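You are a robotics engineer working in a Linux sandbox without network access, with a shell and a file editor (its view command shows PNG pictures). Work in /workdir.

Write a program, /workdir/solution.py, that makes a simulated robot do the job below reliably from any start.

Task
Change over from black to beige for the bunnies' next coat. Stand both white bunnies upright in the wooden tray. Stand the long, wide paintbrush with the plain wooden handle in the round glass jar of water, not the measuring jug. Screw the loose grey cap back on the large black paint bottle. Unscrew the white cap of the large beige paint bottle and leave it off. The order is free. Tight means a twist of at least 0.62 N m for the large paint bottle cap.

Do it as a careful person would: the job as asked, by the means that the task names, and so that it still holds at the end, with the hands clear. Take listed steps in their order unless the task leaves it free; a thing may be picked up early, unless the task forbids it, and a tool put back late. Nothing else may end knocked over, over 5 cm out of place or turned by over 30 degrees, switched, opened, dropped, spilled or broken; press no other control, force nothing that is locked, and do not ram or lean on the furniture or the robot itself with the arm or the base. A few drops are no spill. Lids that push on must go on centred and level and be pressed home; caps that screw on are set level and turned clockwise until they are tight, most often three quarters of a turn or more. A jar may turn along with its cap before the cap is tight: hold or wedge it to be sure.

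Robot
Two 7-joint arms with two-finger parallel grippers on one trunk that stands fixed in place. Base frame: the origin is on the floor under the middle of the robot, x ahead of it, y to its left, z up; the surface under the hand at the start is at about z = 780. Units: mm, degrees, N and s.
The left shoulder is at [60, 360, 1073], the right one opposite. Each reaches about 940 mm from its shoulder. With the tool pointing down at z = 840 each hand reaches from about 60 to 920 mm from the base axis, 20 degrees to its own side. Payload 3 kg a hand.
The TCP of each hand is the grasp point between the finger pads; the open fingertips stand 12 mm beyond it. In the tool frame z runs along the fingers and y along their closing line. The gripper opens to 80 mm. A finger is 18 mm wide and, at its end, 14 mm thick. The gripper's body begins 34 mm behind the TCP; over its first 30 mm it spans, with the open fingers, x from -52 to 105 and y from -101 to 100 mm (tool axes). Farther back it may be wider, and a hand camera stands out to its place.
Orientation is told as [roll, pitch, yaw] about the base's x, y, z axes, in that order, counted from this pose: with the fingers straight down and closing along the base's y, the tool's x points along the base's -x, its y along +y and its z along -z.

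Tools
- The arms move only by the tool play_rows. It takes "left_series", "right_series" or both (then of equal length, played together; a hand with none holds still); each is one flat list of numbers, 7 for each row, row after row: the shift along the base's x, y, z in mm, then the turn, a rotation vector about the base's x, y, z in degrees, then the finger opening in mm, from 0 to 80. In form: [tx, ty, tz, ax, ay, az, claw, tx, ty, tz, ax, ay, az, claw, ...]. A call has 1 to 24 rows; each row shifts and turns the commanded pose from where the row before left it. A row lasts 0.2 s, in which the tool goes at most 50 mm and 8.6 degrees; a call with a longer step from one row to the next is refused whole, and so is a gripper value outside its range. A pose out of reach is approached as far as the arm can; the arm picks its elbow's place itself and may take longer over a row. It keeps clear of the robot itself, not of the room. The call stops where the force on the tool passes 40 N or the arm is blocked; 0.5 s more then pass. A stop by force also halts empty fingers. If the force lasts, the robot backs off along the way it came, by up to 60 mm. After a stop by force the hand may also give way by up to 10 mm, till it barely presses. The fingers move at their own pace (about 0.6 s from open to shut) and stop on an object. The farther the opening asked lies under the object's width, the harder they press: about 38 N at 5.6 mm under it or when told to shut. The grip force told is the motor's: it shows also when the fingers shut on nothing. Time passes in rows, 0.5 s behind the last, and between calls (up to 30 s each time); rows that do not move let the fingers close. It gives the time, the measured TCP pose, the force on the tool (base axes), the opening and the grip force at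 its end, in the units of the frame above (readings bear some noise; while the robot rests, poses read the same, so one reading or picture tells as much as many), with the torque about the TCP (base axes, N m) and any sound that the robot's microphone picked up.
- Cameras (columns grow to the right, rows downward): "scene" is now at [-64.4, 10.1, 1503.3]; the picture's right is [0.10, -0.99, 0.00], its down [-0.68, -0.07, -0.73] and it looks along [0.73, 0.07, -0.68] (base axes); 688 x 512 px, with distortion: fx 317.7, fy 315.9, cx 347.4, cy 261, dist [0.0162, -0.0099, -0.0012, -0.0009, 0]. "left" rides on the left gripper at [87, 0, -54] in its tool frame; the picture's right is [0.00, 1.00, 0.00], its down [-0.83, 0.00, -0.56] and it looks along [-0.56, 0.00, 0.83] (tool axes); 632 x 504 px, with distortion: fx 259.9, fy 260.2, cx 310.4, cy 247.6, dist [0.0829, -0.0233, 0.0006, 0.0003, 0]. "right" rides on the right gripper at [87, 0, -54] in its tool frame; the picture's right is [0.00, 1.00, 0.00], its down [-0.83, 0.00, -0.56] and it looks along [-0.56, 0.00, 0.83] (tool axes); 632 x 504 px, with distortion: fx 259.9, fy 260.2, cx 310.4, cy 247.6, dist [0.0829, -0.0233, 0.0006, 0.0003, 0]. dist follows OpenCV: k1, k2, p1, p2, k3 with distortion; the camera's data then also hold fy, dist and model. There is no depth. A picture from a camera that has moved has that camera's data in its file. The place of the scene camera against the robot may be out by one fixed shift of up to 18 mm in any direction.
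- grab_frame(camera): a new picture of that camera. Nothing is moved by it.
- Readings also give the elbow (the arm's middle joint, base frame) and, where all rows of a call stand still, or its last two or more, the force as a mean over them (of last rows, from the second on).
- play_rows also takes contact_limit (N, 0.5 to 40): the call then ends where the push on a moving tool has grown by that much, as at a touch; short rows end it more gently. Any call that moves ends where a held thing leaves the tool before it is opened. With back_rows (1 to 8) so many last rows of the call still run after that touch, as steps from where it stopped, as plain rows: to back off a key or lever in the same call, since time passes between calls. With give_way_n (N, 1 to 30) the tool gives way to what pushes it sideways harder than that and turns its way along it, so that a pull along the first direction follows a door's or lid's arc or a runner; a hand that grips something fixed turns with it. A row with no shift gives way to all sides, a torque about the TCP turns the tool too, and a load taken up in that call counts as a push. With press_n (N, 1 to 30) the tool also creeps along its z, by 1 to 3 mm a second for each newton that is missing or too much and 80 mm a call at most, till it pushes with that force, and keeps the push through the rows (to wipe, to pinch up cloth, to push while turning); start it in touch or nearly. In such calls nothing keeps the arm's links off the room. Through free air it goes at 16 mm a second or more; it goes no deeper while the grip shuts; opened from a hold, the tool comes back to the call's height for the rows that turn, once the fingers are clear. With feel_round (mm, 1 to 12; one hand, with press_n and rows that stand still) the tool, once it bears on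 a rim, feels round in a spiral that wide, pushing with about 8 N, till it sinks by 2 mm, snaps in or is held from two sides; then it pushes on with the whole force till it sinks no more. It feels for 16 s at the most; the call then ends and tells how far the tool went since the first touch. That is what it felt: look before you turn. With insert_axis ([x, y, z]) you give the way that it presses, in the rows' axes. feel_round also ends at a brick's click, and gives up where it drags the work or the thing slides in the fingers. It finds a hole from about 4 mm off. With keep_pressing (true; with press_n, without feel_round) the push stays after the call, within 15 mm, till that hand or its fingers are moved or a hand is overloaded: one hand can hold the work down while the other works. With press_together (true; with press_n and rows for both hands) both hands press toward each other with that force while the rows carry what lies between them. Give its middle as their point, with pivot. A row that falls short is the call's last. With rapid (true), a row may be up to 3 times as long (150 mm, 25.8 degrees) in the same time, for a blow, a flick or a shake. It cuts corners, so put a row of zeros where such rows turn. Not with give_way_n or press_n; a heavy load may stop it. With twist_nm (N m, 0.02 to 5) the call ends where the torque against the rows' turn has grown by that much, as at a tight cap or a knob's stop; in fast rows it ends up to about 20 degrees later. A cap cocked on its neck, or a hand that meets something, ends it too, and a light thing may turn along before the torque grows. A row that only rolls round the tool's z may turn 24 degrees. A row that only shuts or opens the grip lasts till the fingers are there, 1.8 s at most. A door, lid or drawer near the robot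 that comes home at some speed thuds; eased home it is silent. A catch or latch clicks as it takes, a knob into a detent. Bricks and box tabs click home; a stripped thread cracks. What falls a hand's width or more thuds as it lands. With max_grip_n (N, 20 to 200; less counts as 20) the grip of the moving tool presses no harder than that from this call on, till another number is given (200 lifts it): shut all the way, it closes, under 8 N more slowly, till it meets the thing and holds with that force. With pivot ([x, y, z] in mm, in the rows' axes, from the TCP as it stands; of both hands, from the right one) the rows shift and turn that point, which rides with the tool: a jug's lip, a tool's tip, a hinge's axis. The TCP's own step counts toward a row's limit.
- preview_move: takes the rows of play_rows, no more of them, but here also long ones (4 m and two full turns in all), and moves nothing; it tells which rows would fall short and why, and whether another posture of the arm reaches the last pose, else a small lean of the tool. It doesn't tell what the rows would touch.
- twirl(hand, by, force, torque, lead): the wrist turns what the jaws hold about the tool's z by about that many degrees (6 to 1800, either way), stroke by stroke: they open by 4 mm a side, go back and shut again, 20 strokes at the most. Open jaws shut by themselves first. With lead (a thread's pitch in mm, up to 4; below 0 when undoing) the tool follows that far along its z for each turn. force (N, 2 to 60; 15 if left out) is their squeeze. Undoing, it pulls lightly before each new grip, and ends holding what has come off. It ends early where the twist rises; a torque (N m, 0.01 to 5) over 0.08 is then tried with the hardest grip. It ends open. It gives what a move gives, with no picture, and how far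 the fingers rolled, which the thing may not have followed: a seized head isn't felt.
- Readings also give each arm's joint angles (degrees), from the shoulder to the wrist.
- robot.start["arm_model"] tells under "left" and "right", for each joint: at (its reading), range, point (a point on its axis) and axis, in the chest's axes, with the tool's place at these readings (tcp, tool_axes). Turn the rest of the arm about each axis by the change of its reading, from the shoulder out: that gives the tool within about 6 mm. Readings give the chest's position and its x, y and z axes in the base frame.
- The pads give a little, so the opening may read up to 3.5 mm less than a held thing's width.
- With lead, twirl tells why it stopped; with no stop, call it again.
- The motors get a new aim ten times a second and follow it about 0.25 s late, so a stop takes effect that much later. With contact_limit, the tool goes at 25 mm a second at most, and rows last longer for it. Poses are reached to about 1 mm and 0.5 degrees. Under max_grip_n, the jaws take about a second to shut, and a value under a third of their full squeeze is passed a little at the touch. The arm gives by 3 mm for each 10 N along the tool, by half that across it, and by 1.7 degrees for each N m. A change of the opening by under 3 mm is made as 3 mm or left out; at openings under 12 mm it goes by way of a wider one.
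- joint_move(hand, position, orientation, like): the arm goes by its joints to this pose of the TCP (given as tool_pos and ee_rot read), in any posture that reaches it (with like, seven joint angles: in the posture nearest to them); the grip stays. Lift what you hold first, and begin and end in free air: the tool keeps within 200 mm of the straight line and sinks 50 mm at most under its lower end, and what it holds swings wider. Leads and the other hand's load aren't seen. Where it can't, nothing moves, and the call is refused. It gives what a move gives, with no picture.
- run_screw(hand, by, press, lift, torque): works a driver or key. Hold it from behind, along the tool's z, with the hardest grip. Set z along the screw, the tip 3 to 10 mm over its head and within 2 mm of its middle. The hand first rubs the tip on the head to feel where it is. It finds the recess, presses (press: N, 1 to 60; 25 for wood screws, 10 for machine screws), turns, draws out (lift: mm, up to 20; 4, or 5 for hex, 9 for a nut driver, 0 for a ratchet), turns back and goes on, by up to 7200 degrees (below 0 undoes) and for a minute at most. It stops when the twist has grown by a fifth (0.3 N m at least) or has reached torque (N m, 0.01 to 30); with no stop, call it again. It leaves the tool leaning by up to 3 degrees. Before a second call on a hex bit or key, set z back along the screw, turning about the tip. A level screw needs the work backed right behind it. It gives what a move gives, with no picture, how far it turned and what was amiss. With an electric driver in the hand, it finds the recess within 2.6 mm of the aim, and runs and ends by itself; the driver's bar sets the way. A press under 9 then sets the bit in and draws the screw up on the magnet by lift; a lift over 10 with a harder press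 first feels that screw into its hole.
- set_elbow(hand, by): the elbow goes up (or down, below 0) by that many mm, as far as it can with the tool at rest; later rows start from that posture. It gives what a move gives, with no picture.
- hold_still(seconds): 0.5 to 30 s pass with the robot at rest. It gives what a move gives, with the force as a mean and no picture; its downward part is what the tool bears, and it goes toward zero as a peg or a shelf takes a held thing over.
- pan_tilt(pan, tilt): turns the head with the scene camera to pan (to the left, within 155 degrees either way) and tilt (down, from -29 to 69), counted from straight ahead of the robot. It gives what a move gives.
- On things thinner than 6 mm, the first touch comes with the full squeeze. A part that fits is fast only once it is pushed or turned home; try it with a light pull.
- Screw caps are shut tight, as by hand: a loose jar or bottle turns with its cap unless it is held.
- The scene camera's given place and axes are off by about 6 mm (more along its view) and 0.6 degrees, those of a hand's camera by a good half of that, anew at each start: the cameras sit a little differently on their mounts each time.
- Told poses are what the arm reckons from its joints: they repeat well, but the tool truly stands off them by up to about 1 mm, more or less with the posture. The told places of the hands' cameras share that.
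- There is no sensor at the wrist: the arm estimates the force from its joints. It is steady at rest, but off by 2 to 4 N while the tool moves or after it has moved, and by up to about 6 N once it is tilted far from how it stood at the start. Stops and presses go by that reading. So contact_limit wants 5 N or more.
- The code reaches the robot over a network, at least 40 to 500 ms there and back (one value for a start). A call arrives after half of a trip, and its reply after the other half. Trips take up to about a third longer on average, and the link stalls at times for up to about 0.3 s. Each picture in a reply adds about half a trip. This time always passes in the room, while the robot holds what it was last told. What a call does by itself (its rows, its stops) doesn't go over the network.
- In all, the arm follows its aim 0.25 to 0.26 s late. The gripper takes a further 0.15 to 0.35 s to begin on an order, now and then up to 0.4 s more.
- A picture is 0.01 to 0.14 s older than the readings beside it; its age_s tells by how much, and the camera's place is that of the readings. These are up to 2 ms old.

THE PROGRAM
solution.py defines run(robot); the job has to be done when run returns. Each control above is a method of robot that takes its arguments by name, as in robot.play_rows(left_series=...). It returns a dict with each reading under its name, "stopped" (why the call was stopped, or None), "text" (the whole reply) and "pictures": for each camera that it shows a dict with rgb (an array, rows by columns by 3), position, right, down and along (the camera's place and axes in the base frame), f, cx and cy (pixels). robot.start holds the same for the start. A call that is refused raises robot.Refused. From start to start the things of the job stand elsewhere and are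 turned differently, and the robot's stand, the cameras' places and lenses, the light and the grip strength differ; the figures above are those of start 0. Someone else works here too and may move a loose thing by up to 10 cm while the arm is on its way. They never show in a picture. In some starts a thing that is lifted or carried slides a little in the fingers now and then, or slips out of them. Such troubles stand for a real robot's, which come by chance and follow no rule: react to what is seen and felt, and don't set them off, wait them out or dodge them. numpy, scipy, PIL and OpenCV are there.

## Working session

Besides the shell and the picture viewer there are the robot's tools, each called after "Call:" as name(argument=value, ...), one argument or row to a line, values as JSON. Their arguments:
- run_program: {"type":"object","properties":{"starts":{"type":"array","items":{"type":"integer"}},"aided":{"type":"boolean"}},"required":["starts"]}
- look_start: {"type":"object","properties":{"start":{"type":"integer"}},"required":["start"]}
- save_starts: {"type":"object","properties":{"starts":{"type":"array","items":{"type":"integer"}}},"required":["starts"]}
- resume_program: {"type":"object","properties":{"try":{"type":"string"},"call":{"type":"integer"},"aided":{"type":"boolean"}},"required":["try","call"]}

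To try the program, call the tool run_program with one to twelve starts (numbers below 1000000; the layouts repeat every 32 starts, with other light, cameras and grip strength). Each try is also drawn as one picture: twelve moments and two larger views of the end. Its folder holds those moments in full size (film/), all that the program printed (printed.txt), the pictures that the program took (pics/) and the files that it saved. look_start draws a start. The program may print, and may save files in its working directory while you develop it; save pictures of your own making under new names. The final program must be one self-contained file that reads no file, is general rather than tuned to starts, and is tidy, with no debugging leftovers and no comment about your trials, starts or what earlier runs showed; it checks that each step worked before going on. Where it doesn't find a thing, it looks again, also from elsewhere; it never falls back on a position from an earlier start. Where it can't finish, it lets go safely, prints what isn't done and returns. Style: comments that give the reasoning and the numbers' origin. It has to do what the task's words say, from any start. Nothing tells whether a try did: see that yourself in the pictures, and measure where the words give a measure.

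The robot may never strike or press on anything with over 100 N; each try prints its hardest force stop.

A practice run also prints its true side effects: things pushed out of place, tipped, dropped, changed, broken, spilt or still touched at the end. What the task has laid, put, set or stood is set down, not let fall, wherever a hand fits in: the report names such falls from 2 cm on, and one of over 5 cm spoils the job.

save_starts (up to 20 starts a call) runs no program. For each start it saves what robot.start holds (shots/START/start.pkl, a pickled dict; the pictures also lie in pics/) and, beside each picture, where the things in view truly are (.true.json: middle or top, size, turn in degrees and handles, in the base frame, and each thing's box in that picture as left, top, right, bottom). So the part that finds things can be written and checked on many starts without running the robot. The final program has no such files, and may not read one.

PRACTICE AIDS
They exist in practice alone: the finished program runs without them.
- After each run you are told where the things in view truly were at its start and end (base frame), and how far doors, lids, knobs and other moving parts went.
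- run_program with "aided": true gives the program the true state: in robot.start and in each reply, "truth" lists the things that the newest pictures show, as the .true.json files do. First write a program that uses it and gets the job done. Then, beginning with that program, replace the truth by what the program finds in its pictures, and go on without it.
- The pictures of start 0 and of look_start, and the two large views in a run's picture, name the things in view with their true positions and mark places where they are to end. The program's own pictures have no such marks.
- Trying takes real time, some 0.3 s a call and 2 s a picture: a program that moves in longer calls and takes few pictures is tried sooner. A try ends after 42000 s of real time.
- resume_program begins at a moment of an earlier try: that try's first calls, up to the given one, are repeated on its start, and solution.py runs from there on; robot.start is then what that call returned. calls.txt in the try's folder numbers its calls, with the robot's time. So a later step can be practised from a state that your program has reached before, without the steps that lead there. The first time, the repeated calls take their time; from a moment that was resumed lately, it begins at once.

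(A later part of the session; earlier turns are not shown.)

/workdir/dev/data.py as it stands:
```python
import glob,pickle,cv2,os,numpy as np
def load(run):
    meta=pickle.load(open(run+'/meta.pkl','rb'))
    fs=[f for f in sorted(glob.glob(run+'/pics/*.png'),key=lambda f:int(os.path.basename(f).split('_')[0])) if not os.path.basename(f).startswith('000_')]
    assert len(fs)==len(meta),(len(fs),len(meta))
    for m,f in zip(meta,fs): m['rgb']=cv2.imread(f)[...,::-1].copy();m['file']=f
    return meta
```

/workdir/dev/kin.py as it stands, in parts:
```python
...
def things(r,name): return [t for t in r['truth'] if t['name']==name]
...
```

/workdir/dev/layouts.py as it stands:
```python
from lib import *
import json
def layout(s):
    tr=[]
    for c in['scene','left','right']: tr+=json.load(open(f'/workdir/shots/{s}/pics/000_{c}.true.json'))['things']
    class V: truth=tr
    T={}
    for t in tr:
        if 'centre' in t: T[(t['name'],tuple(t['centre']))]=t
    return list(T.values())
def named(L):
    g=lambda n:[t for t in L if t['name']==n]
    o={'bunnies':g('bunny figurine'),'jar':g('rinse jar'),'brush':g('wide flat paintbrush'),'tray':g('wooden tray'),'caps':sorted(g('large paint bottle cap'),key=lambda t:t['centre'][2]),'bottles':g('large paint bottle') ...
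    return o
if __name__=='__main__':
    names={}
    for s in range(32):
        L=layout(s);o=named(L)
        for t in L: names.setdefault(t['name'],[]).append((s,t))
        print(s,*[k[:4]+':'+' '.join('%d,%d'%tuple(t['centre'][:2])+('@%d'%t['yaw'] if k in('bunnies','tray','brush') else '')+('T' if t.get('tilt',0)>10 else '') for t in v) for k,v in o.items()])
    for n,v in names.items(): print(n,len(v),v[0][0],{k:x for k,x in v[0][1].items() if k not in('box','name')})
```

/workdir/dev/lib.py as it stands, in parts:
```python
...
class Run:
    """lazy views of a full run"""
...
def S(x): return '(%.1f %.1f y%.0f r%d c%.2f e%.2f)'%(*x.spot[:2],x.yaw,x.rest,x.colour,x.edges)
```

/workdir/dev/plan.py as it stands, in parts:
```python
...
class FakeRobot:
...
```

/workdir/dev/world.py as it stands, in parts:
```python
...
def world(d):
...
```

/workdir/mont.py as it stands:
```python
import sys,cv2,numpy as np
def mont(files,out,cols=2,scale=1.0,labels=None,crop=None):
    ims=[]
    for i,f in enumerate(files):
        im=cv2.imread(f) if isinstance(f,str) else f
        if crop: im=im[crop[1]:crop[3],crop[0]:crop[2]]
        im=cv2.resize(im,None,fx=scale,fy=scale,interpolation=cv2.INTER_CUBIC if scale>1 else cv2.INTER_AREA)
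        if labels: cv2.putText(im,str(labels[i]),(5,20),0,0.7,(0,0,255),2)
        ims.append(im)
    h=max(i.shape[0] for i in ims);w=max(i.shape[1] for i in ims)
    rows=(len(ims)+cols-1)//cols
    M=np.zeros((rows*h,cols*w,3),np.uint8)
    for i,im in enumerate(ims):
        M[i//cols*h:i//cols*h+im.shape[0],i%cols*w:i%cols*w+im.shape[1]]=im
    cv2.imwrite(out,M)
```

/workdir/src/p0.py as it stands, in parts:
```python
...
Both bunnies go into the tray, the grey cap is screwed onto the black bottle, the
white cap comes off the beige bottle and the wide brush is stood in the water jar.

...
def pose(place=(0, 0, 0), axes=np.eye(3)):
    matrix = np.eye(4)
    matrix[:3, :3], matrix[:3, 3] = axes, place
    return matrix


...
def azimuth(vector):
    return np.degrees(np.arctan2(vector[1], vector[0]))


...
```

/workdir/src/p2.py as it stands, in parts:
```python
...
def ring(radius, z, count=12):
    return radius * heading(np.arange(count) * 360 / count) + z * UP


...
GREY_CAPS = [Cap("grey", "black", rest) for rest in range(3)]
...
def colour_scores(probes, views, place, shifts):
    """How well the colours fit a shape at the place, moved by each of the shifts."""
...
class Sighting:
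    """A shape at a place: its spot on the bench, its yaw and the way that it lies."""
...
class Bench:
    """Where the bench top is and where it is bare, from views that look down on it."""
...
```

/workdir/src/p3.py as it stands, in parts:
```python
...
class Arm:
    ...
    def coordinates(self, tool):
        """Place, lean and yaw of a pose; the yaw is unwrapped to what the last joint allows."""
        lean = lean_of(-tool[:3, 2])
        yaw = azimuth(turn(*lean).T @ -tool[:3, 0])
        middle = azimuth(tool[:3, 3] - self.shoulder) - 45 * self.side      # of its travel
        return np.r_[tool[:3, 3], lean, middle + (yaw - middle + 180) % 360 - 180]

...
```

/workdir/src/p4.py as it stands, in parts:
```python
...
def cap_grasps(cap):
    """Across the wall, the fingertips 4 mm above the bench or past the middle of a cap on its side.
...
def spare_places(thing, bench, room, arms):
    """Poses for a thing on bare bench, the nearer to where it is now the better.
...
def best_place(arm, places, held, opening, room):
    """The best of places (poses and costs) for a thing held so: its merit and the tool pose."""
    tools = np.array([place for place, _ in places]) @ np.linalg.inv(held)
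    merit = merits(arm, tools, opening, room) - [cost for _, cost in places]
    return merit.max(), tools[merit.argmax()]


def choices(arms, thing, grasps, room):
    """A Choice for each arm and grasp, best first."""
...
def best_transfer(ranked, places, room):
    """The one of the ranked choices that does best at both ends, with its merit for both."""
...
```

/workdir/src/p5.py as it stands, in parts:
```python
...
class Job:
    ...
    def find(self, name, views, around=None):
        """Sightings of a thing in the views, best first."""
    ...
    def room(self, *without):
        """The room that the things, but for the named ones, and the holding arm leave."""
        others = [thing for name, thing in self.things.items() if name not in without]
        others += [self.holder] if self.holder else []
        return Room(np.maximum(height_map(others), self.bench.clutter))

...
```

```bash
cd /workdir && cat dev/evs.py dev/evc.py dev/world.py dev/plan2.py; grep -n "find grey\|find white\|TRUE large paint bottle cap" runs/024_start91/log.txt | cut -c1-200; ls runs | tail -40
```

```text
from lib import *
from plan import FakeRobot
for r in sys.argv[1:]:
    R=Run(r);V=R[0:8];J=Job(FakeRobot(pickle.load(open('/workdir/shots/1/start.pkl','rb'))));J.bench=Bench(V);print(r,'bare',int(J.bench.bare.sum()),'front',J.bench.front)
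    for k in list(KINDS)[:8]:
        f=J.find(k,V);J.things[k]=f[0];print('  ',k,*map(S,f[:2]))
"""colour/edge scores at the recorded (true) sightings of close inspections and surveys"""
from lib import *
import re
rows={}
for d in sorted(glob.glob('/workdir/runs/02[0-9]*')):
    R=Run(d);seen=set();out=[]
    sat=[np.mean(R[i].rgb.max(2)>250) for i in(1,5)]
    for l in open(d+'/log.txt'):
        m=re.search(r'find (.*) v(\d+)\+3 (\w+)\((\S+) (\S+) (\S+) y(\S+) r(\d) c\S+ e\S+\) err (\S+) (\S+)',l)
        if not m or np.hypot(float(m[9]),float(m[10]))>6: continue
        key=(m[3],m[6],m[1])
        if key in seen: continue
        seen.add(key);V=R[int(m[2]):int(m[2])+3];sh=globals()[m[3]]
        s=Sighting(sh,[float(m[i]) for i in(4,5,6)],float(m[7]),int(m[8]))
        c=colour_scores(sh.probes,V,s.footing,np.zeros((1,3)))[0]
        rows.setdefault(m[3],[]).append((round(c,2),d.split('start')[1],round(max(sat),2)))
for k,v in rows.items(): print(k,len(v),'least',globals()[k].least[0],'median %.2f'%np.median([x[0] for x in v]),*['%.2f(%s,%.2f)'%x for x in sorted(v)[:5]])
print(sorted({(x[2],x[1]) for v in rows.values() for x in v if x[2]>.03}).__repr__().replace('np.float64',''))
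"""cached surveyed worlds of recorded runs"""
from lib import *
import re
from plan import FakeRobot
NM={id(v):k for k,v in list(globals().items()) if isinstance(v,Shape)}
def world(d):
    n=int(d.split('start')[1]);J=Job(FakeRobot(pickle.load(open('/workdir/shots/%d/start.pkl'%(n%32),'rb'))));f='/workdir/dev/cache/%d.pkl'%n
    if not os.path.exists(f):
        R=Run(d);V=R[0:int(re.search(r'v0\+(\d)',open(R.run+'/log.txt').read())[1])];J.bench=Bench(V)
        for k in J.sought: J.things[k]=J.find(k,V)[0]
        J.bench.note_clutter(J.things.values());os.makedirs('/workdir/dev/cache',exist_ok=True)
        pickle.dump((J.bench.__dict__,{k:(NM[id(s.shape)],s.spot,s.yaw,s.rest) for k,s in J.things.items()}),open(f,'wb'))
    b,t=pickle.load(open(f,'rb'));J.bench=Bench.__new__(Bench);J.bench.__dict__=b;J.things={k:Sighting(globals()[s[0]],*s[1:]) for k,s in t.items()}
    return J
from plan import *
def clear(W,C,n):
    others=height_map([v for m,v in W.items() if m!=n]+[C])
    me=np.uint8(height_map([W[n]])>0)
    return not (cv2.dilate(me,disc(15))&(others>0)).any() and W[n].spot[0]>W['black'].spot[0]-300-(0 if n!='black' else 999)
def job(s,rng=None):
    arms,W,C=world(s);out=[];k=W['black'].spot-[577,-98,0];B=FB(k);B.front=k[0]+220
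    if 'tray' not in W: W['tray']=Sighting(TRAY,W['black'].spot+[-200,450,0],90)
    if rng:
        for n in rng.permutation(list(W))[:3]:
            old=W[n]
            for _ in range(20):
                W[n]=Sighting(old.shape,old.spot+rng.uniform(30,100)*heading(rng.uniform(0,360)),old.yaw+rng.uniform(-20,20),old.rest)
                if clear(W,C,n): break
            else: W[n]=old
    holder=[]
    room=lambda *ex:Room(height_map([v for n,v in W.items() if n not in ex]+[C]+holder))
    def fetch(n,G,P,A):
        for _ in range(4):
            R=room(n);rk=ranked_grasps(A,W[n],G(W[n]),R);Q=P();m,arm,g=best_grasp(rk,Q,R);direct=m>-40
            if not direct:
                Q2=spare_places(W[n],B,R,A);o=best_grasp(rk,Q2,R);direct=m>o[0]-15
                if not direct: (m,arm,g),Q=o,Q2
            if arm is None: out.append(n+' NONE');return
            p=best_place(arm,Q,np.linalg.inv(g.pose),g.opening,R)[1]@np.linalg.inv(g.pose);sh=W[n].shape
            out.append('%s %.0f%s%s'%(n,m,arm.name[0],'' if direct else '*'))
            rest=int(np.argmax([w[2,:3]@p[2,:3] for w in sh.rests]));f=p@np.linalg.inv(sh.rests[rest]);W[n]=Sighting(sh,[*f[:2,3],780],azimuth(f[:,0]),rest)
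            if direct: return
        out.append(n+' NONE4')
    for n in('b0','b1'): fetch(n,bunny_grasps,lambda:[] if W[n].rest else tray_places(W['tray'],[v for m,v in W.items() if m in('b0','b1') and m!=n]),arms)
    for n in('black','beige'):
        try: h,t,way=best_hold(arms,W[n],W['cap'] if n=='black' else None,room(n))
        except Trouble: out.append(n+' NONE');W.pop('cap',0);continue
        tool=holding_pose(W[n],way);out.append('%s %d g%d m%d'%(n,way,room(n).gaps(tool[None],hand_points(80))[0],h.postures(tool[None])[1][0]))
        class H: balls=[(*p,8) for p in apply(tool,hand_points(48))]+[(*p,60) for p in h.chain.links(h.postures(tool[None])[0])[0][:-1]]
        holder.append(H)
        if n=='black':
            fetch('cap',cap_grasps,lambda:[(pose(W[n].spot+220*UP,turn(z=y)),0) for y in range(0,360,30)],[t]);W.pop('cap')
        else:
            cap=Sighting(WHITE_CAP,W[n].spot+130*UP);R=room();m,tl=best_place(t,spare_places(cap,B,R,arms),np.linalg.inv(upright_tool(cap.spot,CAP_GRIP,0))@cap.pose,72,R)
            out.append('wcap %.0f'%m if m>-999 else 'wcap NONE');W['wcap']=Sighting(WHITE_CAP,[*tl[:2,3],780])
        holder.clear()
    fetch('brush',brush_grasps,lambda:jar_places(W['jar']),arms)
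    return out,W
if __name__=='__main__':
    for s in range(int(sys.argv[1]),int(sys.argv[2])):
        print(s,' | '.join(job(s%32,np.random.default_rng(s) if s>=32 else None)[0]),flush=True)
7:   0.0       TRUE large paint bottle cap 539 -38 919 yaw -98.0 tilt 0
8:   0.0       TRUE large paint bottle cap 570 -200 792 yaw -90.0 tilt 0
13:  38.2   find grey cap v0+8 GREY_CAP(569 -201 780 y0 r0 c0.83 e0.85) err -1.0 -1.0 GREY_CAP(646 -639 780 y0 r0 c0.37 e0.20) err 76.2 -439.2
74: 241.3   find grey cap v24+3 GREY_CAP(570 -201 780 y0 r0 c0.93 e0.93) err 0.2 -1.2
86: 286.6   find grey cap v30+1 GREY_CAP(571 -201 780 y0 r0 c0.91 e1.20) err 1.0 -1.0
89: 294.9       TRUE large paint bottle cap 570 -200 817 yaw -90.0 tilt 0
91: 296.5       TRUE large paint bottle cap 553 -294 792 yaw 71.0 tilt 180
99: 359.6   find grey cap v31+8
115: 438.2   find grey cap v42+8 GREY_CAP(644 -559 780 y0 r0 c0.28 e0.22) err 90.5 -265.0 GREY_CAP(728 -575 780 y0 r0 c0.23 e0.25) err 175.2 -280.8
128: 483.6   find grey cap v53+3
132: 494.8   find grey cap v56+3
139: 538.0   find grey cap v59+8 GREY_CAP(646 -639 780 y0 r0 c0.38 e0.21) err 92.5 -345.0 GREY_CAP(644 -568 780 y0 r0 c0.26 e0.13) err 90.8 -273.5
152: 586.4   find grey cap v70+3
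156: 597.3   find grey cap v73+3
019_start26
019_start32
019_start5
019_start8
020_start38
020_start39
020_start40
020_start47
020_start49
020_start53
020_start54
020_start58
021_start35
021_start36
021_start41
021_start42
021_start47
021_start53
021_start57
021_start63
023_start65
023_start75
023_start76
023_start78
023_start80
023_start82
023_start83
023_start84
023_start87
023_start88
024_start101
024_start109
024_start122
024_start75
024_start91
024_start92
024_start93
024_start94
024_start96
024_start98
```

```bash
cd /workdir/dev && cat > t6.py <<'E'
from lib import *
from plan import FakeRobot
R=Run('024_start91');J=Job(FakeRobot(pickle.load(open('/workdir/shots/1/start.pkl','rb'))))
for a in (0,31,42,59):
    V=R[a:a+8];J.bench=Bench(V)
    for k in('grey cap','white cap'):
        t=time.time();f=J.find(k,V);print(a,k,*[S(x)+('!' if x.sure else '') for x in f[:5]],'%.1fs'%(time.time()-t))
for a in (24,39,50,67):
    V=R[a:a+3];print(R.meta[a]['tag'],V[1].tool[:3,3])
    for k in('grey cap','white cap'):
        t=time.time();f=J.find(k,V,np.array([553,-250,780]));print(a,k,*[S(x)+('!' if x.sure else '') for x in f[:5]],'%.1fs'%(time.time()-t))
E
python t6.py
```

```text
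0 grey cap (569.0 -201.0 y0 r0 c0.83 e0.85)! (724.2 -100.2 y0 r2 c0.61 e0.59)! (682.8 632.2 y0 r2 c0.60 e0.41) (811.0 -251.5 y0 r2 c0.24 e0.57) (624.0 -562.0 y219 r1 c0.53 e0.24) 3.4s
0 white cap (959.8 511.5 y275 r1 c1.56 e0.21) (690.0 465.8 y340 r1 c1.34 e0.40) (818.2 -169.0 y25 r1 c1.22 e0.43) (686.2 432.2 y11 r1 c1.33 e0.28) (711.8 494.5 y312 r1 c1.16 e0.34) 4.2s
31 grey cap (551.8 -294.8 y0 r2 c0.68 e0.83)! (724.5 -100.5 y0 r2 c0.58 e0.58)! (686.2 633.8 y0 r2 c0.61 e0.38) (623.2 -564.0 y4 r1 c0.27 e0.57) (629.5 -617.5 y189 r1 c0.22 e0.55) 3.3s
31 white cap (985.0 485.8 y126 r1 c1.76 e0.54) (957.8 504.2 y126 r1 c1.51 e0.51) (769.2 381.5 y116 r1 c1.31 e0.29) (685.2 440.5 y15 r1 c1.34 e0.23) (675.0 494.0 y160 r1 c1.16 e0.41) 4.0s
42 grey cap (551.2 -295.5 y0 r2 c0.74 e0.91)! (723.8 -99.2 y0 r2 c0.62 e0.64)! (683.5 636.5 y0 r2 c0.48 e0.49) (726.5 -574.8 y176 r1 c0.25 e0.41) (645.2 -555.8 y292 r1 c0.30 e0.27) 2.8s
42 white cap (990.0 488.5 y122 r1 c1.71 e0.49) (965.0 509.8 y115 r1 c1.57 e0.28) (677.2 446.2 y347 r1 c1.25 e0.31) (986.0 486.5 y0 r0 c1.29 e0.17) (774.5 386.2 y111 r1 c1.26 e0.18) 4.3s
59 grey cap (551.5 -295.5 y0 r2 c0.68 e0.85)! (724.2 -100.5 y0 r2 c0.57 e0.58)! (684.8 633.0 y0 r2 c0.62 e0.42) (811.2 -251.2 y0 r2 c0.23 e0.62) (623.2 -561.2 y219 r1 c0.50 e0.24) 3.0s
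59 white cap (960.5 513.0 y274 r1 c1.57 e0.23) (689.5 465.8 y340 r1 c1.31 e0.41) (815.2 -170.0 y203 r1 c1.18 e0.46) (788.2 394.0 y132 r1 c1.24 e0.36) (686.5 429.8 y11 r1 c1.31 e0.26) 4.0s
close_views [ 549.6 -206.5  970.6]
24 grey cap (570.2 -201.2 y0 r0 c0.93 e0.93)! (552.0 -206.5 y34 r1 c0.78 e0.38) 0.4s
24 white cap (566.0 -151.2 y70 r1 c1.07 e0.24) (417.8 -226.8 y347 r1 c1.06 e0.16) (463.2 -152.5 y204 r1 c1.08 e0.08) (448.2 -178.8 y320 r1 c1.08 e0.06) (503.8 -200.5 y0 r0 c1.06 e0.07) 0.9s
close_views [ 708.1 -106.1  993. ]
39 grey cap (551.8 -294.5 y0 r2 c0.77 e1.00)! 0.3s
39 white cap (703.5 -127.5 y224 r1 c0.99 e0.42) (662.2 -210.8 y0 r0 c1.18 e0.19) (670.0 -88.5 y0 r0 c1.25 e0.10) (587.0 -109.0 y316 r1 c1.14 e0.11) (576.2 -96.8 y0 r0 c1.13 e0.09) 0.9s
close_views [ 708.7 -106.7  992.6]
50 grey cap (552.0 -294.0 y0 r2 c0.76 e1.00)! 0.3s
50 white cap (662.2 -211.0 y0 r0 c1.18 e0.17) (692.0 -105.5 y178 r1 c0.95 e0.40) (669.2 -96.5 y0 r0 c1.19 e0.10) (670.8 -129.0 y193 r1 c1.10 e0.15) (584.0 -104.5 y327 r1 c1.12 e0.10) 0.9s
close_views [ 708.2 -106.8  993. ]
67 grey cap (552.0 -293.8 y0 r2 c0.77 e1.01)! 0.3s
67 white cap (664.2 -205.8 y0 r0 c1.20 e0.17) (689.5 -104.0 y171 r1 c0.98 e0.34) (669.0 -98.0 y0 r0 c1.18 e0.12) (536.0 -116.8 y236 r1 c1.10 e0.14) (584.0 -115.2 y148 r1 c1.13 e0.09) 0.8s
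```

```bash
cd /workdir/dev && cat > t7.py <<'E'
from lib import *
from plan import FakeRobot
J=Job(FakeRobot(pickle.load(open('/workdir/shots/1/start.pkl','rb'))))
for d in sorted(glob.glob('/workdir/runs/02[0-9]*'))[int(sys.argv[1])::2]:
    R=Run(d);n=len([m for m in R.meta[:8] if m['tag']=='survey']);V=R[0:n];J.bench=Bench(V)
    f=J.find('grey cap',V);w=J.find('white cap',V)
    print(d[-12:],*[S(x)+('!' if x.sure else '') for x in f[:3]],'| W',*[S(x) for x in w if x.sure],flush=True)
E
(python t7.py 0 > /tmp/a.txt & python t7.py 1 > /tmp/b.txt; wait); cat /tmp/a.txt /tmp/b.txt
```

```text
/020_start38 (520.8 -149.8 y0 r0 c0.77 e0.84)! (632.5 686.2 y0 r2 c0.71 e0.52) (510.2 -138.8 y334 r1 c0.67 e0.30) | W (954.5 524.8 y316 r1 c1.64 e0.58)
/020_start40 (471.0 -201.5 y0 r0 c0.89 e0.83)! (584.2 635.2 y0 r2 c0.66 e0.45) (462.0 -184.2 y309 r1 c0.66 e0.30) | W (919.5 433.8 y82 r1 c1.52 e0.56)
/020_start49 (521.0 -250.0 y0 r0 c0.76 e0.70)! (638.8 589.2 y0 r2 c0.64 e0.45) (681.8 -147.0 y0 r2 c0.47 e0.49) | W
/020_start54 (520.0 -51.0 y0 r0 c0.81 e0.86)! (675.5 52.8 y0 r2 c0.26 e0.52) (507.0 -61.0 y36 r1 c0.42 e0.34) | W (920.2 626.2 y139 r1 c1.39 e0.66) (899.5 602.0 y140 r1 c1.36 e0.55)
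/021_start35 (420.2 -201.8 y0 r0 c0.92 e0.87)! (417.0 -185.0 y94 r1 c0.71 e0.40) (577.2 -95.2 y0 r2 c0.39 e0.53) | W (299.2 363.0 y182 r1 c0.98 e0.69) (303.8 313.8 y185 r1 c0.96 e0.63) (311.5 272.0 y180 r1 c0.89 e0.63) (322.5 209.8 y189 r1 c0.63 e0.78) (330.2 160.5 y188 r1 c0.51 e0.71)
/021_start41 (521.2 -151.2 y0 r0 c0.85 e0.84)! (636.8 688.0 y0 r2 c0.64 e0.52) (677.0 -49.8 y0 r2 c0.50 e0.54) | W (335.2 386.5 y1 r1 c1.18 e0.94)
/021_start47 (520.5 -202.0 y0 r0 c0.86 e0.88)! (638.5 642.0 y0 r2 c0.50 e0.47) (511.8 -185.0 y307 r1 c0.57 e0.30) | W
/021_start57 (520.0 -247.0 y0 r0 c0.87 e0.84)! (631.2 590.0 y0 r2 c0.64 e0.45) (680.8 -144.8 y0 r2 c0.45 e0.56)! | W
/023_start65 (468.5 -251.5 y0 r0 c0.88 e0.82)! (584.2 588.0 y0 r2 c0.55 e0.43) (628.0 -148.0 y0 r2 c0.37 e0.60) | W (946.0 455.2 y86 r1 c1.27 e0.57) (299.5 24.0 y183 r1 c1.21 e0.60)
/023_start76 (419.8 -249.5 y0 r0 c0.88 e0.77)! (418.5 -233.8 y271 r1 c0.66 e0.30) (581.0 -148.2 y0 r2 c0.33 e0.55) | W (906.0 456.0 y86 r1 c1.25 e0.75)
/023_start80 (469.2 -50.5 y0 r0 c0.86 e0.86)! (629.0 57.8 y0 r2 c0.45 e0.51) (459.0 -36.8 y313 r1 c0.57 e0.36) | W
/023_start83 (519.0 -199.5 y0 r0 c0.89 e0.85)! (633.0 636.2 y0 r2 c0.71 e0.51) (674.8 -99.2 y0 r2 c0.48 e0.57)! | W (333.0 378.2 y2 r1 c1.18 e0.89) (335.2 -140.5 y184 r1 c1.07 e0.71)
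/023_start87 (418.0 -199.5 y0 r0 c0.74 e0.67)! (415.0 -185.8 y84 r1 c0.75 e0.26) (576.2 -96.0 y0 r2 c0.40 e0.57) | W (874.5 691.0 y132 r1 c1.18 e0.58)
024_start101 (420.8 -151.2 y0 r0 c0.90 e0.95)! (536.0 687.0 y0 r2 c0.77 e0.66)! (413.2 -133.2 y300 r1 c0.75 e0.45) | W (253.0 -120.8 y342 r1 c1.23 e0.72) (256.2 566.5 y101 r1 c1.16 e0.64) (260.2 380.5 y193 r1 c1.02 e0.67) (276.0 331.5 y192 r1 c0.88 e0.74) (286.0 290.0 y191 r1 c0.85 e0.76)
024_start122 (421.5 -101.0 y0 r0 c0.87 e0.83)! (538.2 736.8 y0 r2 c0.80 e0.70)! (415.5 -89.2 y306 r1 c0.80 e0.34) | W (863.0 640.0 y334 r1 c1.22 e0.60) (198.8 -255.8 y0 r0 c1.23 e0.55) (269.2 349.0 y165 r1 c1.08 e0.67) (286.8 415.8 y165 r1 c1.03 e0.61)
/024_start91 (569.0 -201.0 y0 r0 c0.83 e0.85)! (724.2 -100.2 y0 r2 c0.61 e0.59)! (682.8 632.2 y0 r2 c0.60 e0.41) | W
/024_start93 (419.5 -201.8 y0 r0 c0.89 e0.78)! (414.2 -184.5 y90 r1 c0.76 e0.38) (576.8 -95.5 y0 r2 c0.27 e0.56) | W
/024_start96 (421.2 -199.8 y0 r0 c0.76 e0.68)! (416.5 -191.0 y83 r1 c0.60 e0.35) (576.2 -100.5 y0 r2 c0.30 e0.48) | W (943.2 443.5 y268 r1 c1.04 e0.94) (279.8 402.0 y181 r1 c0.99 e0.62)
/020_start39 (470.2 -50.8 y0 r0 c0.90 e0.94)! (462.8 -51.8 y43 r1 c0.76 e0.25) (630.2 49.0 y0 r2 c0.24 e0.44) | W (355.0 430.0 y170 r1 c0.90 e0.58) (345.0 358.8 y170 r1 c0.85 e0.58) (336.8 239.8 y180 r1 c0.74 e0.65) (343.0 313.8 y168 r1 c0.73 e0.57)
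/020_start47 (520.5 -202.2 y0 r0 c0.86 e0.86)! (636.5 642.2 y0 r2 c0.52 e0.49) (512.0 -185.0 y308 r1 c0.57 e0.30) | W (768.5 -169.2 y0 r0 c0.54 e0.55)
/020_start53 (468.8 -99.8 y0 r0 c0.83 e0.75)! (458.0 -84.5 y307 r1 c0.66 e0.36) (621.0 3.0 y0 r2 c0.50 e0.49) | W (889.2 599.8 y137 r1 c1.47 e0.66) (345.2 375.8 y179 r1 c0.87 e0.65) (345.0 335.5 y179 r1 c0.76 e0.68)
/020_start58 (420.5 -100.5 y0 r0 c0.92 e0.85)! (533.8 733.8 y0 r2 c0.69 e0.54) (577.2 4.5 y0 r2 c0.55 e0.53) | W (268.8 350.8 y165 r1 c1.04 e0.67) (284.5 412.2 y166 r1 c1.04 e0.62)
/021_start36 (570.0 -150.5 y0 r0 c0.80 e0.76)! (727.0 -47.5 y0 r2 c0.55 e0.55) (681.0 688.2 y0 r2 c0.57 e0.45) | W (688.0 769.5 y127 r1 c1.12 e0.63)
/021_start42 (471.2 -250.2 y0 r0 c0.88 e0.82)! (630.5 -145.5 y0 r2 c0.41 e0.58)! (465.2 -232.5 y297 r1 c0.63 e0.34) | W
/021_start53 (468.8 -100.0 y0 r0 c0.83 e0.72)! (621.8 2.5 y0 r2 c0.47 e0.50) (458.8 -84.8 y302 r1 c0.65 e0.31) | W (890.5 601.5 y135 r1 c1.43 e0.78) (345.5 375.0 y179 r1 c0.89 e0.63)
/021_start63 (519.0 -101.8 y0 r0 c0.80 e0.80)! (629.2 733.8 y0 r2 c0.57 e0.57)! (674.2 2.2 y0 r2 c0.41 e0.61)! | W (928.5 584.2 y131 r1 c1.62 e0.59)
/023_start75 (686.2 735.2 y0 r2 c0.74 e0.56)! (570.8 -100.0 y0 r0 c0.60 e0.68)! (727.5 2.8 y0 r2 c0.58 e0.59)! | W (983.5 587.0 y133 r1 c1.63 e0.67)
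/023_start78 (520.5 -200.0 y0 r0 c0.91 e0.94)! (635.0 637.0 y0 r2 c0.66 e0.45) (678.5 -95.0 y0 r2 c0.50 e0.60)! | W (387.8 -586.2 y110 r1 c1.15 e0.60)
/023_start82 (419.5 -249.5 y0 r0 c0.90 e0.81)! (575.8 -147.8 y0 r2 c0.53 e0.60)! (416.5 -231.5 y87 r1 c0.62 e0.28) | W (295.5 21.8 y184 r1 c1.24 e0.60)
/023_start84 (520.5 -200.5 y0 r0 c0.84 e0.69)! (679.0 -94.5 y0 r2 c0.49 e0.54) (631.0 639.5 y0 r2 c0.59 e0.41) | W (759.8 391.0 y322 r1 c1.13 e0.59)
/023_start88 (569.0 -200.5 y0 r0 c0.80 e0.72)! (730.8 -95.5 y0 r2 c0.42 e0.63)! (687.0 646.2 y0 r2 c0.47 e0.43) | W
024_start109 (471.0 -151.8 y0 r0 c0.90 e0.82)! (586.5 688.8 y0 r2 c0.52 e0.66)! (462.5 -137.0 y313 r1 c0.81 e0.33) | W (318.5 514.8 y165 r1 c0.84 e0.55)
/024_start75 (686.2 735.2 y0 r2 c0.74 e0.56)! (570.5 -100.0 y0 r0 c0.60 e0.69)! (727.2 3.0 y0 r2 c0.58 e0.59)! | W (983.5 587.0 y133 r1 c1.63 e0.67)
/024_start92 (419.8 -148.5 y0 r0 c0.91 e0.68)! (534.8 690.2 y0 r2 c0.77 e0.70)! (413.8 -132.0 y112 r1 c0.60 e0.39) | W (831.5 543.0 y140 r1 c1.50 e0.57) (808.5 -486.2 y86 r1 c0.95 e0.58)
/024_start94 (518.5 -100.5 y0 r0 c0.83 e0.81)! (630.8 734.0 y0 r2 c0.66 e0.55) (674.2 4.5 y0 r2 c0.58 e0.59)! | W (959.0 583.2 y318 r1 c1.52 e0.80) (927.5 585.5 y132 r1 c1.63 e0.68)
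/024_start98 (419.8 -51.5 y0 r0 c0.92 e0.88)! (417.8 -44.2 y324 r1 c0.80 e0.35) (573.2 53.2 y0 r2 c0.52 e0.52) | W (562.5 641.2 y308 r1 c1.04 e0.63)
```

```bash
cd /workdir/dev && cat > t8.py <<'E'
from lib import *
R=Run('024_start91')
ims=[R[i].rgb[...,::-1] for i in (37,39,40,41)]
cv2.imwrite('/workdir/v/a.png',np.vstack([np.hstack(ims[:2]),np.hstack(ims[2:])]))
E
python t8.py
```

```text
(no output)
```

View /workdir/v/a.png

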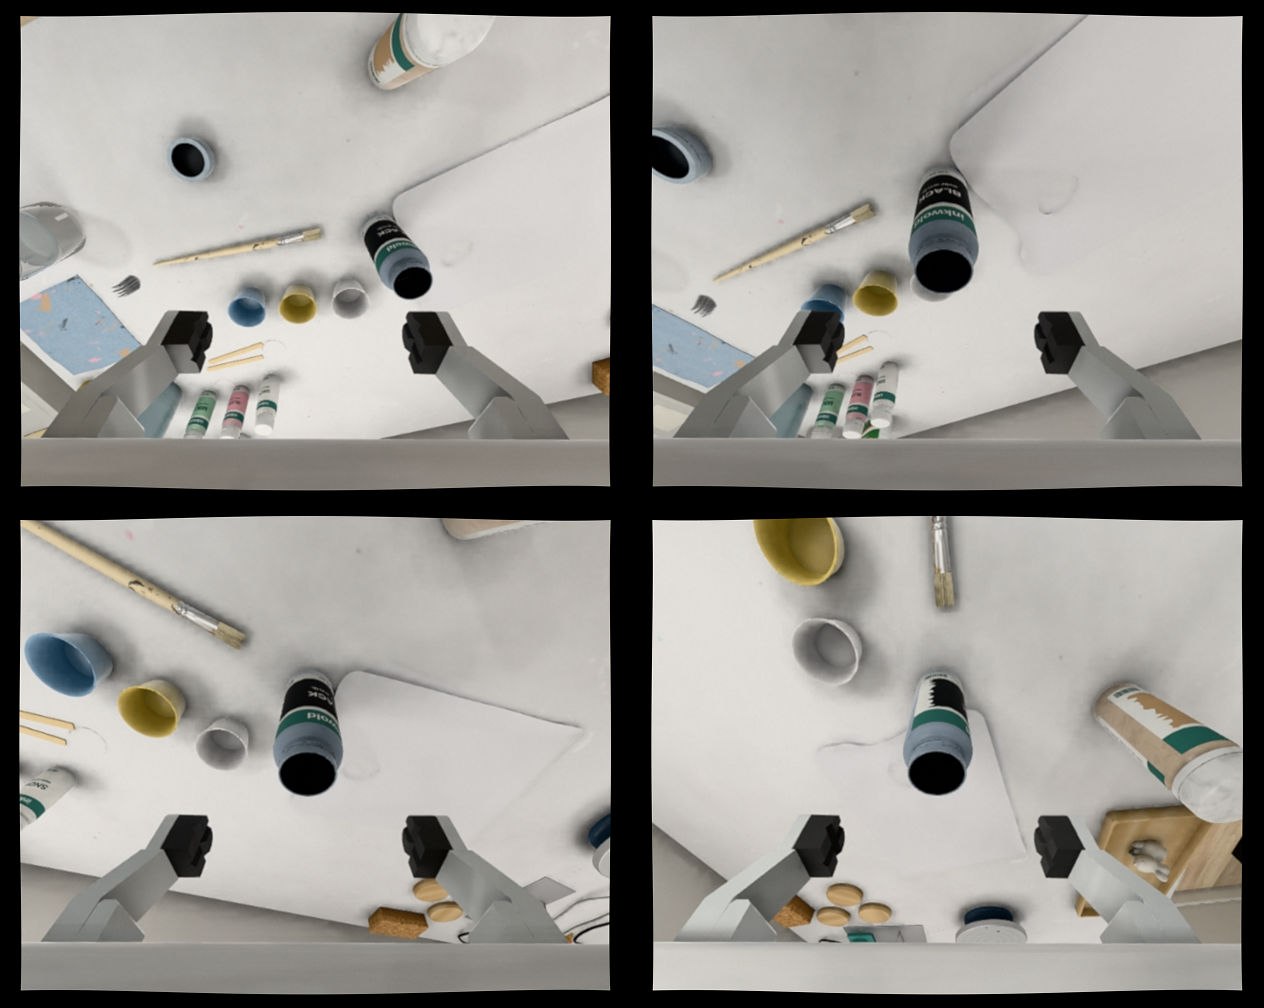

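```bash
cd /workdir && grep -H "slipped\|slid half" runs/0{1[5-9],2}*/printed.txt 2>/dev/null | cut -c1-170; grep -H "SLID" runs/02*/log.txt | cut -c1-120; ls runs/024_start91; cat runs/024_start91/*.txt | grep -i -A3 "side eff" | head
```

```text
runs/019_start5/printed.txt:While standing the bunnies in the tray: the load slipped out of the left hand.
runs/020_start38/printed.txt:While standing the brush in the jar: the load slipped out of the right hand.
runs/020_start47/printed.txt:While standing the bunnies in the tray: the load slipped out of the left hand.
runs/021_start53/printed.txt:While standing the bunnies in the tray: the load slipped out of the left hand.
runs/021_start53/printed.txt:While standing the bunnies in the tray: the load slipped out of the left hand.
runs/021_start63/printed.txt:While standing the bunnies in the tray: the load slid half out of the left hand.
runs/023_start76/printed.txt:While standing the bunnies in the tray: the load slipped out of the left hand.
runs/023_start76/printed.txt:While standing the bunnies in the tray: the load slipped out of the left hand.
runs/024_start101/printed.txt:While standing the bunnies in the tray: the load slid half out of the left hand.
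runs/024_start101/printed.txt:While standing the brush in the jar: the load slipped out of the right hand.
runs/024_start91/printed.txt:While screwing the grey cap onto the black bottle: the load slid half out of the right hand.
runs/024_start91/printed.txt:While screwing the grey cap onto the black bottle: the load slipped out of the right hand.
runs/024_start98/printed.txt:While standing the bunnies in the tray: the load slipped out of the left hand.
runs/024_start98/printed.txt:While screwing the grey cap onto the black bottle: the load slid half out of the right hand.
runs/024_start98/printed.txt:While screwing the grey cap onto the black bottle: the load slipped out of the right hand.
runs/024_start101/log.txt: 194.1   SLID BUNNY 2 -3 -2 -6 opening 48.2 of 49.0
runs/024_start101/log.txt: 197.9   SLID BUNNY -4 -8 -1 12 opening 40.6 of 40.6
runs/024_start101/log.txt: 201.7   SLID BUNNY -5 -8 -1 -10 opening 40.6 of 40.6
runs/024_start101/log.txt: 831.4   SLID WHITE_CAP 3 0 4 5 opening 50.4 of 51
runs/024_start101/log.txt:1050.2   SLID BRUSH -0 0 -0 9 opening 6.7 of 6.7
runs/024_start101/log.txt:1061.0   SLID BRUSH 1 1 -0 -1 opening 6.7 of 6.7
runs/024_start122/log.txt: 742.6   SLID BRUSH 7 1 0 124 opening 7.1 of 7.1
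runs/024_start122/log.txt: 752.4   SLID BRUSH 7 0 -0 38 opening 7.1 of 7.1
runs/024_start75/log.txt: 175.8   SLID BUNNY -4 -4 0 1 opening 25.8 of 25.8
runs/024_start75/log.txt: 680.9   SLID BRUSH 2 -1 -1 153 opening 4.8 of 4.8
runs/024_start75/log.txt: 692.3   SLID BRUSH 2 -0 -0 46 opening 4.8 of 4.8
runs/024_start98/log.txt: 311.4   SLID BUNNY 1 -4 -1 -5 opening 48.0 of 49.2
runs/024_start98/log.txt: 315.2   SLID BUNNY 2 -4 -2 5 opening 48.0 of 49.2
calls.txt
film
film.png
log.txt
meta.pkl
mount_left.npy
mount_right.npy
pics
printed.txt
solution.py
```

```bash
cd /workdir/dev && cat > t9.py <<'E'
from lib import *
R=Run('024_start91');Z=np.zeros((1,3))
def show(V,spot):
    P=pose([*spot,780]);print(spot,*['%s r%d z%d %.2f |'%(m,r,z,colour_scores([(m,ring(r,z),0,1)],V,P,Z)[0]) for m,r,z in(('black',11,24),('grey',23,24),('grey',22,20),('black',32,24),('grey',42,24),('teal',32,24))])
for a,n in((31,8),(42,8),(59,8),(39,3),(50,3)):
    V=R[a:a+n]
    for s in((552,-294.5),(724,-100),(685,634)): show(V,s)
R=Run('024_start122');show(R[0:8],(538.2,736.8))
E
python t9.py
cat > t10.py <<'E'
from world import *
import resource
J=world('/workdir/runs/024_start91')
for rest,spot,yaw in((2,(552,-294),0),(1,(552,-294),30),(1,(552,-294),120),(1,(500,-200),200),(2,(600,-180),0),(1,(600,-180),290)):
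    J.things['grey cap']=Sighting(GREY_CAPS[rest],[*spot,780],yaw,rest);out=[]
    for _ in range(5):
        t=time.time();th=J.things['grey cap'];room=J.room('grey cap');rk=choices(J.arms,th,cap_grasps(th),room);t1=time.time()-t
        pl=spare_places(th,J.bench,room,J.arms);b=best_transfer(rk,pl,room)
        if b.arm is None: out.append('NONE');break
        m,tool=best_place(b.arm,pl,np.linalg.inv(b.grasp.pose),72,room);left=tool@np.linalg.inv(b.grasp.pose)
        r=int(np.argmax([w[2,:3]@left[2,:3] for w in th.shape.rests]));f=left@np.linalg.inv(th.shape.rests[r])
        J.things['grey cap']=Sighting(GREY_CAPS[r],[*f[:2,3],780],azimuth(f[:,0]),r)
        out.append('%s m%.0f from %s to %s tilt %.0f r%d (%.0f+%.0fs)'%(b.arm.name,b.merit,b.arm.coordinates(b.tool).round(),b.arm.coordinates(tool).round(),np.degrees(np.arccos(left[2,2].clip(-1,1))),r,t1,time.time()-t-t1))
        if not r: break
    print(rest,spot,yaw,*out,sep='\n   ')
print(resource.getrusage(resource.RUSAGE_SELF).ru_maxrss/1e3)
E
sed -i "s/^NM=.*/NM={id(v):k for k,v in list(globals().items()) if isinstance(v,Shape)}/" world.py; python t10.py
```

```text
(552, -294.5) black r11 z24 0.69 | grey r23 z24 0.58 | grey r22 z20 0.55 | black r32 z24 0.01 | grey r42 z24 0.01 | teal r32 z24 0.01 |
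(724, -100) black r11 z24 0.75 | grey r23 z24 0.00 | grey r22 z20 0.00 | black r32 z24 0.11 | grey r42 z24 0.02 | teal r32 z24 0.04 |
(685, 634) black r11 z24 0.66 | grey r23 z24 0.00 | grey r22 z20 0.00 | black r32 z24 0.06 | grey r42 z24 0.01 | teal r32 z24 0.02 |
(552, -294.5) black r11 z24 0.76 | grey r23 z24 0.56 | grey r22 z20 0.59 | black r32 z24 0.01 | grey r42 z24 0.02 | teal r32 z24 0.01 |
(724, -100) black r11 z24 0.77 | grey r23 z24 0.00 | grey r22 z20 0.00 | black r32 z24 0.11 | grey r42 z24 0.01 | teal r32 z24 0.03 |
(685, 634) black r11 z24 0.66 | grey r23 z24 0.00 | grey r22 z20 0.00 | black r32 z24 0.01 | grey r42 z24 0.00 | teal r32 z24 0.01 |
(552, -294.5) black r11 z24 0.70 | grey r23 z24 0.56 | grey r22 z20 0.58 | black r32 z24 0.00 | grey r42 z24 0.02 | teal r32 z24 0.01 |
(724, -100) black r11 z24 0.71 | grey r23 z24 0.00 | grey r22 z20 0.00 | black r32 z24 0.09 | grey r42 z24 0.01 | teal r32 z24 0.04 |
(685, 634) black r11 z24 0.68 | grey r23 z24 0.00 | grey r22 z20 0.00 | black r32 z24 0.06 | grey r42 z24 0.00 | teal r32 z24 0.01 |
(552, -294.5) black r11 z24 0.80 | grey r23 z24 0.90 | grey r22 z20 0.68 | black r32 z24 0.01 | grey r42 z24 0.01 | teal r32 z24 0.02 |
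(724, -100) black r11 z24 0.40 | grey r23 z24 0.00 | grey r22 z20 0.00 | black r32 z24 0.02 | grey r42 z24 0.01 | teal r32 z24 0.11 |
(685, 634) black r11 z24 0.00 | grey r23 z24 0.00 | grey r22 z20 0.00 | black r32 z24 0.00 | grey r42 z24 0.00 | teal r32 z24 0.00 |
(552, -294.5) black r11 z24 0.80 | grey r23 z24 0.89 | grey r22 z20 0.72 | black r32 z24 0.01 | grey r42 z24 0.01 | teal r32 z24 0.01 |
(724, -100) black r11 z24 0.39 | grey r23 z24 0.00 | grey r22 z20 0.00 | black r32 z24 0.02 | grey r42 z24 0.01 | teal r32 z24 0.10 |
(685, 634) black r11 z24 0.00 | grey r23 z24 0.00 | grey r22 z20 0.00 | black r32 z24 0.00 | grey r42 z24 0.00 | teal r32 z24 0.00 |
(538.2, 736.8) black r11 z24 0.81 | grey r23 z24 0.00 | grey r22 z20 0.00 | black r32 z24 0.05 | grey r42 z24 0.00 | teal r32 z24 0.01 |
2
   (552, -294)
   0
   right m-0 from [ 552. -294.  800.   15.   52.   -0.  -16.] to [ 546. -307.  806.   31.  -18.    0.   60.] tilt 90 r1 (8+2s)
   right m-4 from [ 550. -300.  810.  -42.   24.    0.   60.] to [ 548. -304.  798.   26.  -15.    0.   60.] tilt 12 r0 (0+3s)
1
   (552, -294)
   30
   right m-4 from [ 552. -294.  810.  -24.   42.    0.   30.] to [ 548. -304.  798.   26.  -15.    0.   60.] tilt 12 r0 (0+3s)
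1
   (552, -294)
   120
   right m-4 from [ 552. -294.  810.  -42.  -24.    0.  120.] to [ 548. -304.  798.   26.  -15.    0.   60.] tilt 12 r0 (0+6s)
1
   (500, -200)
   200
   right m-9 from [ 500. -200.  808.    4.  -11.    0.   20.] to [ 476. -201.  802.   47.   27.   -0.  -60.] tilt 24 r0 (0+8s)
2
   (600, -180)
   0
   right m-4 from [ 600. -180.  798.   29.    7.   -0.  104.] to [ 528. -130.  806.   52.   30.   -0.  -60.] tilt 90 r1 (7+3s)
   right m-30 from [ 525. -125.  809.   31.   18.   -0.  120.] to [ 525. -125.  809.   31.  -18.    0.   60.] tilt 90 r1 (0+14s)
   right m-30 from [ 525. -125.  809.   31.  -18.    0.   60.] to [ 525. -125.  809.   31.  -18.    0.   60.] tilt 90 r1 (0+9s)
   right m-30 from [ 525. -125.  809.   31.  -18.    0.   60.] to [ 525. -125.  809.   31.  -18.    0.   60.] tilt 90 r1 (0+9s)
   right m-30 from [ 525. -125.  809.   31.  -18.    0.   60.] to [ 525. -125.  809.   31.  -18.    0.   60.] tilt 90 r1 (0+9s)
1
   (600, -180)
   290
   right m-8 from [ 600. -180.  810.   45.   16.   -0.  -70.] to [ 525. -129.  798.   30.   -0.    0.   90.] tilt 12 r0 (0+4s)
1089.912
```

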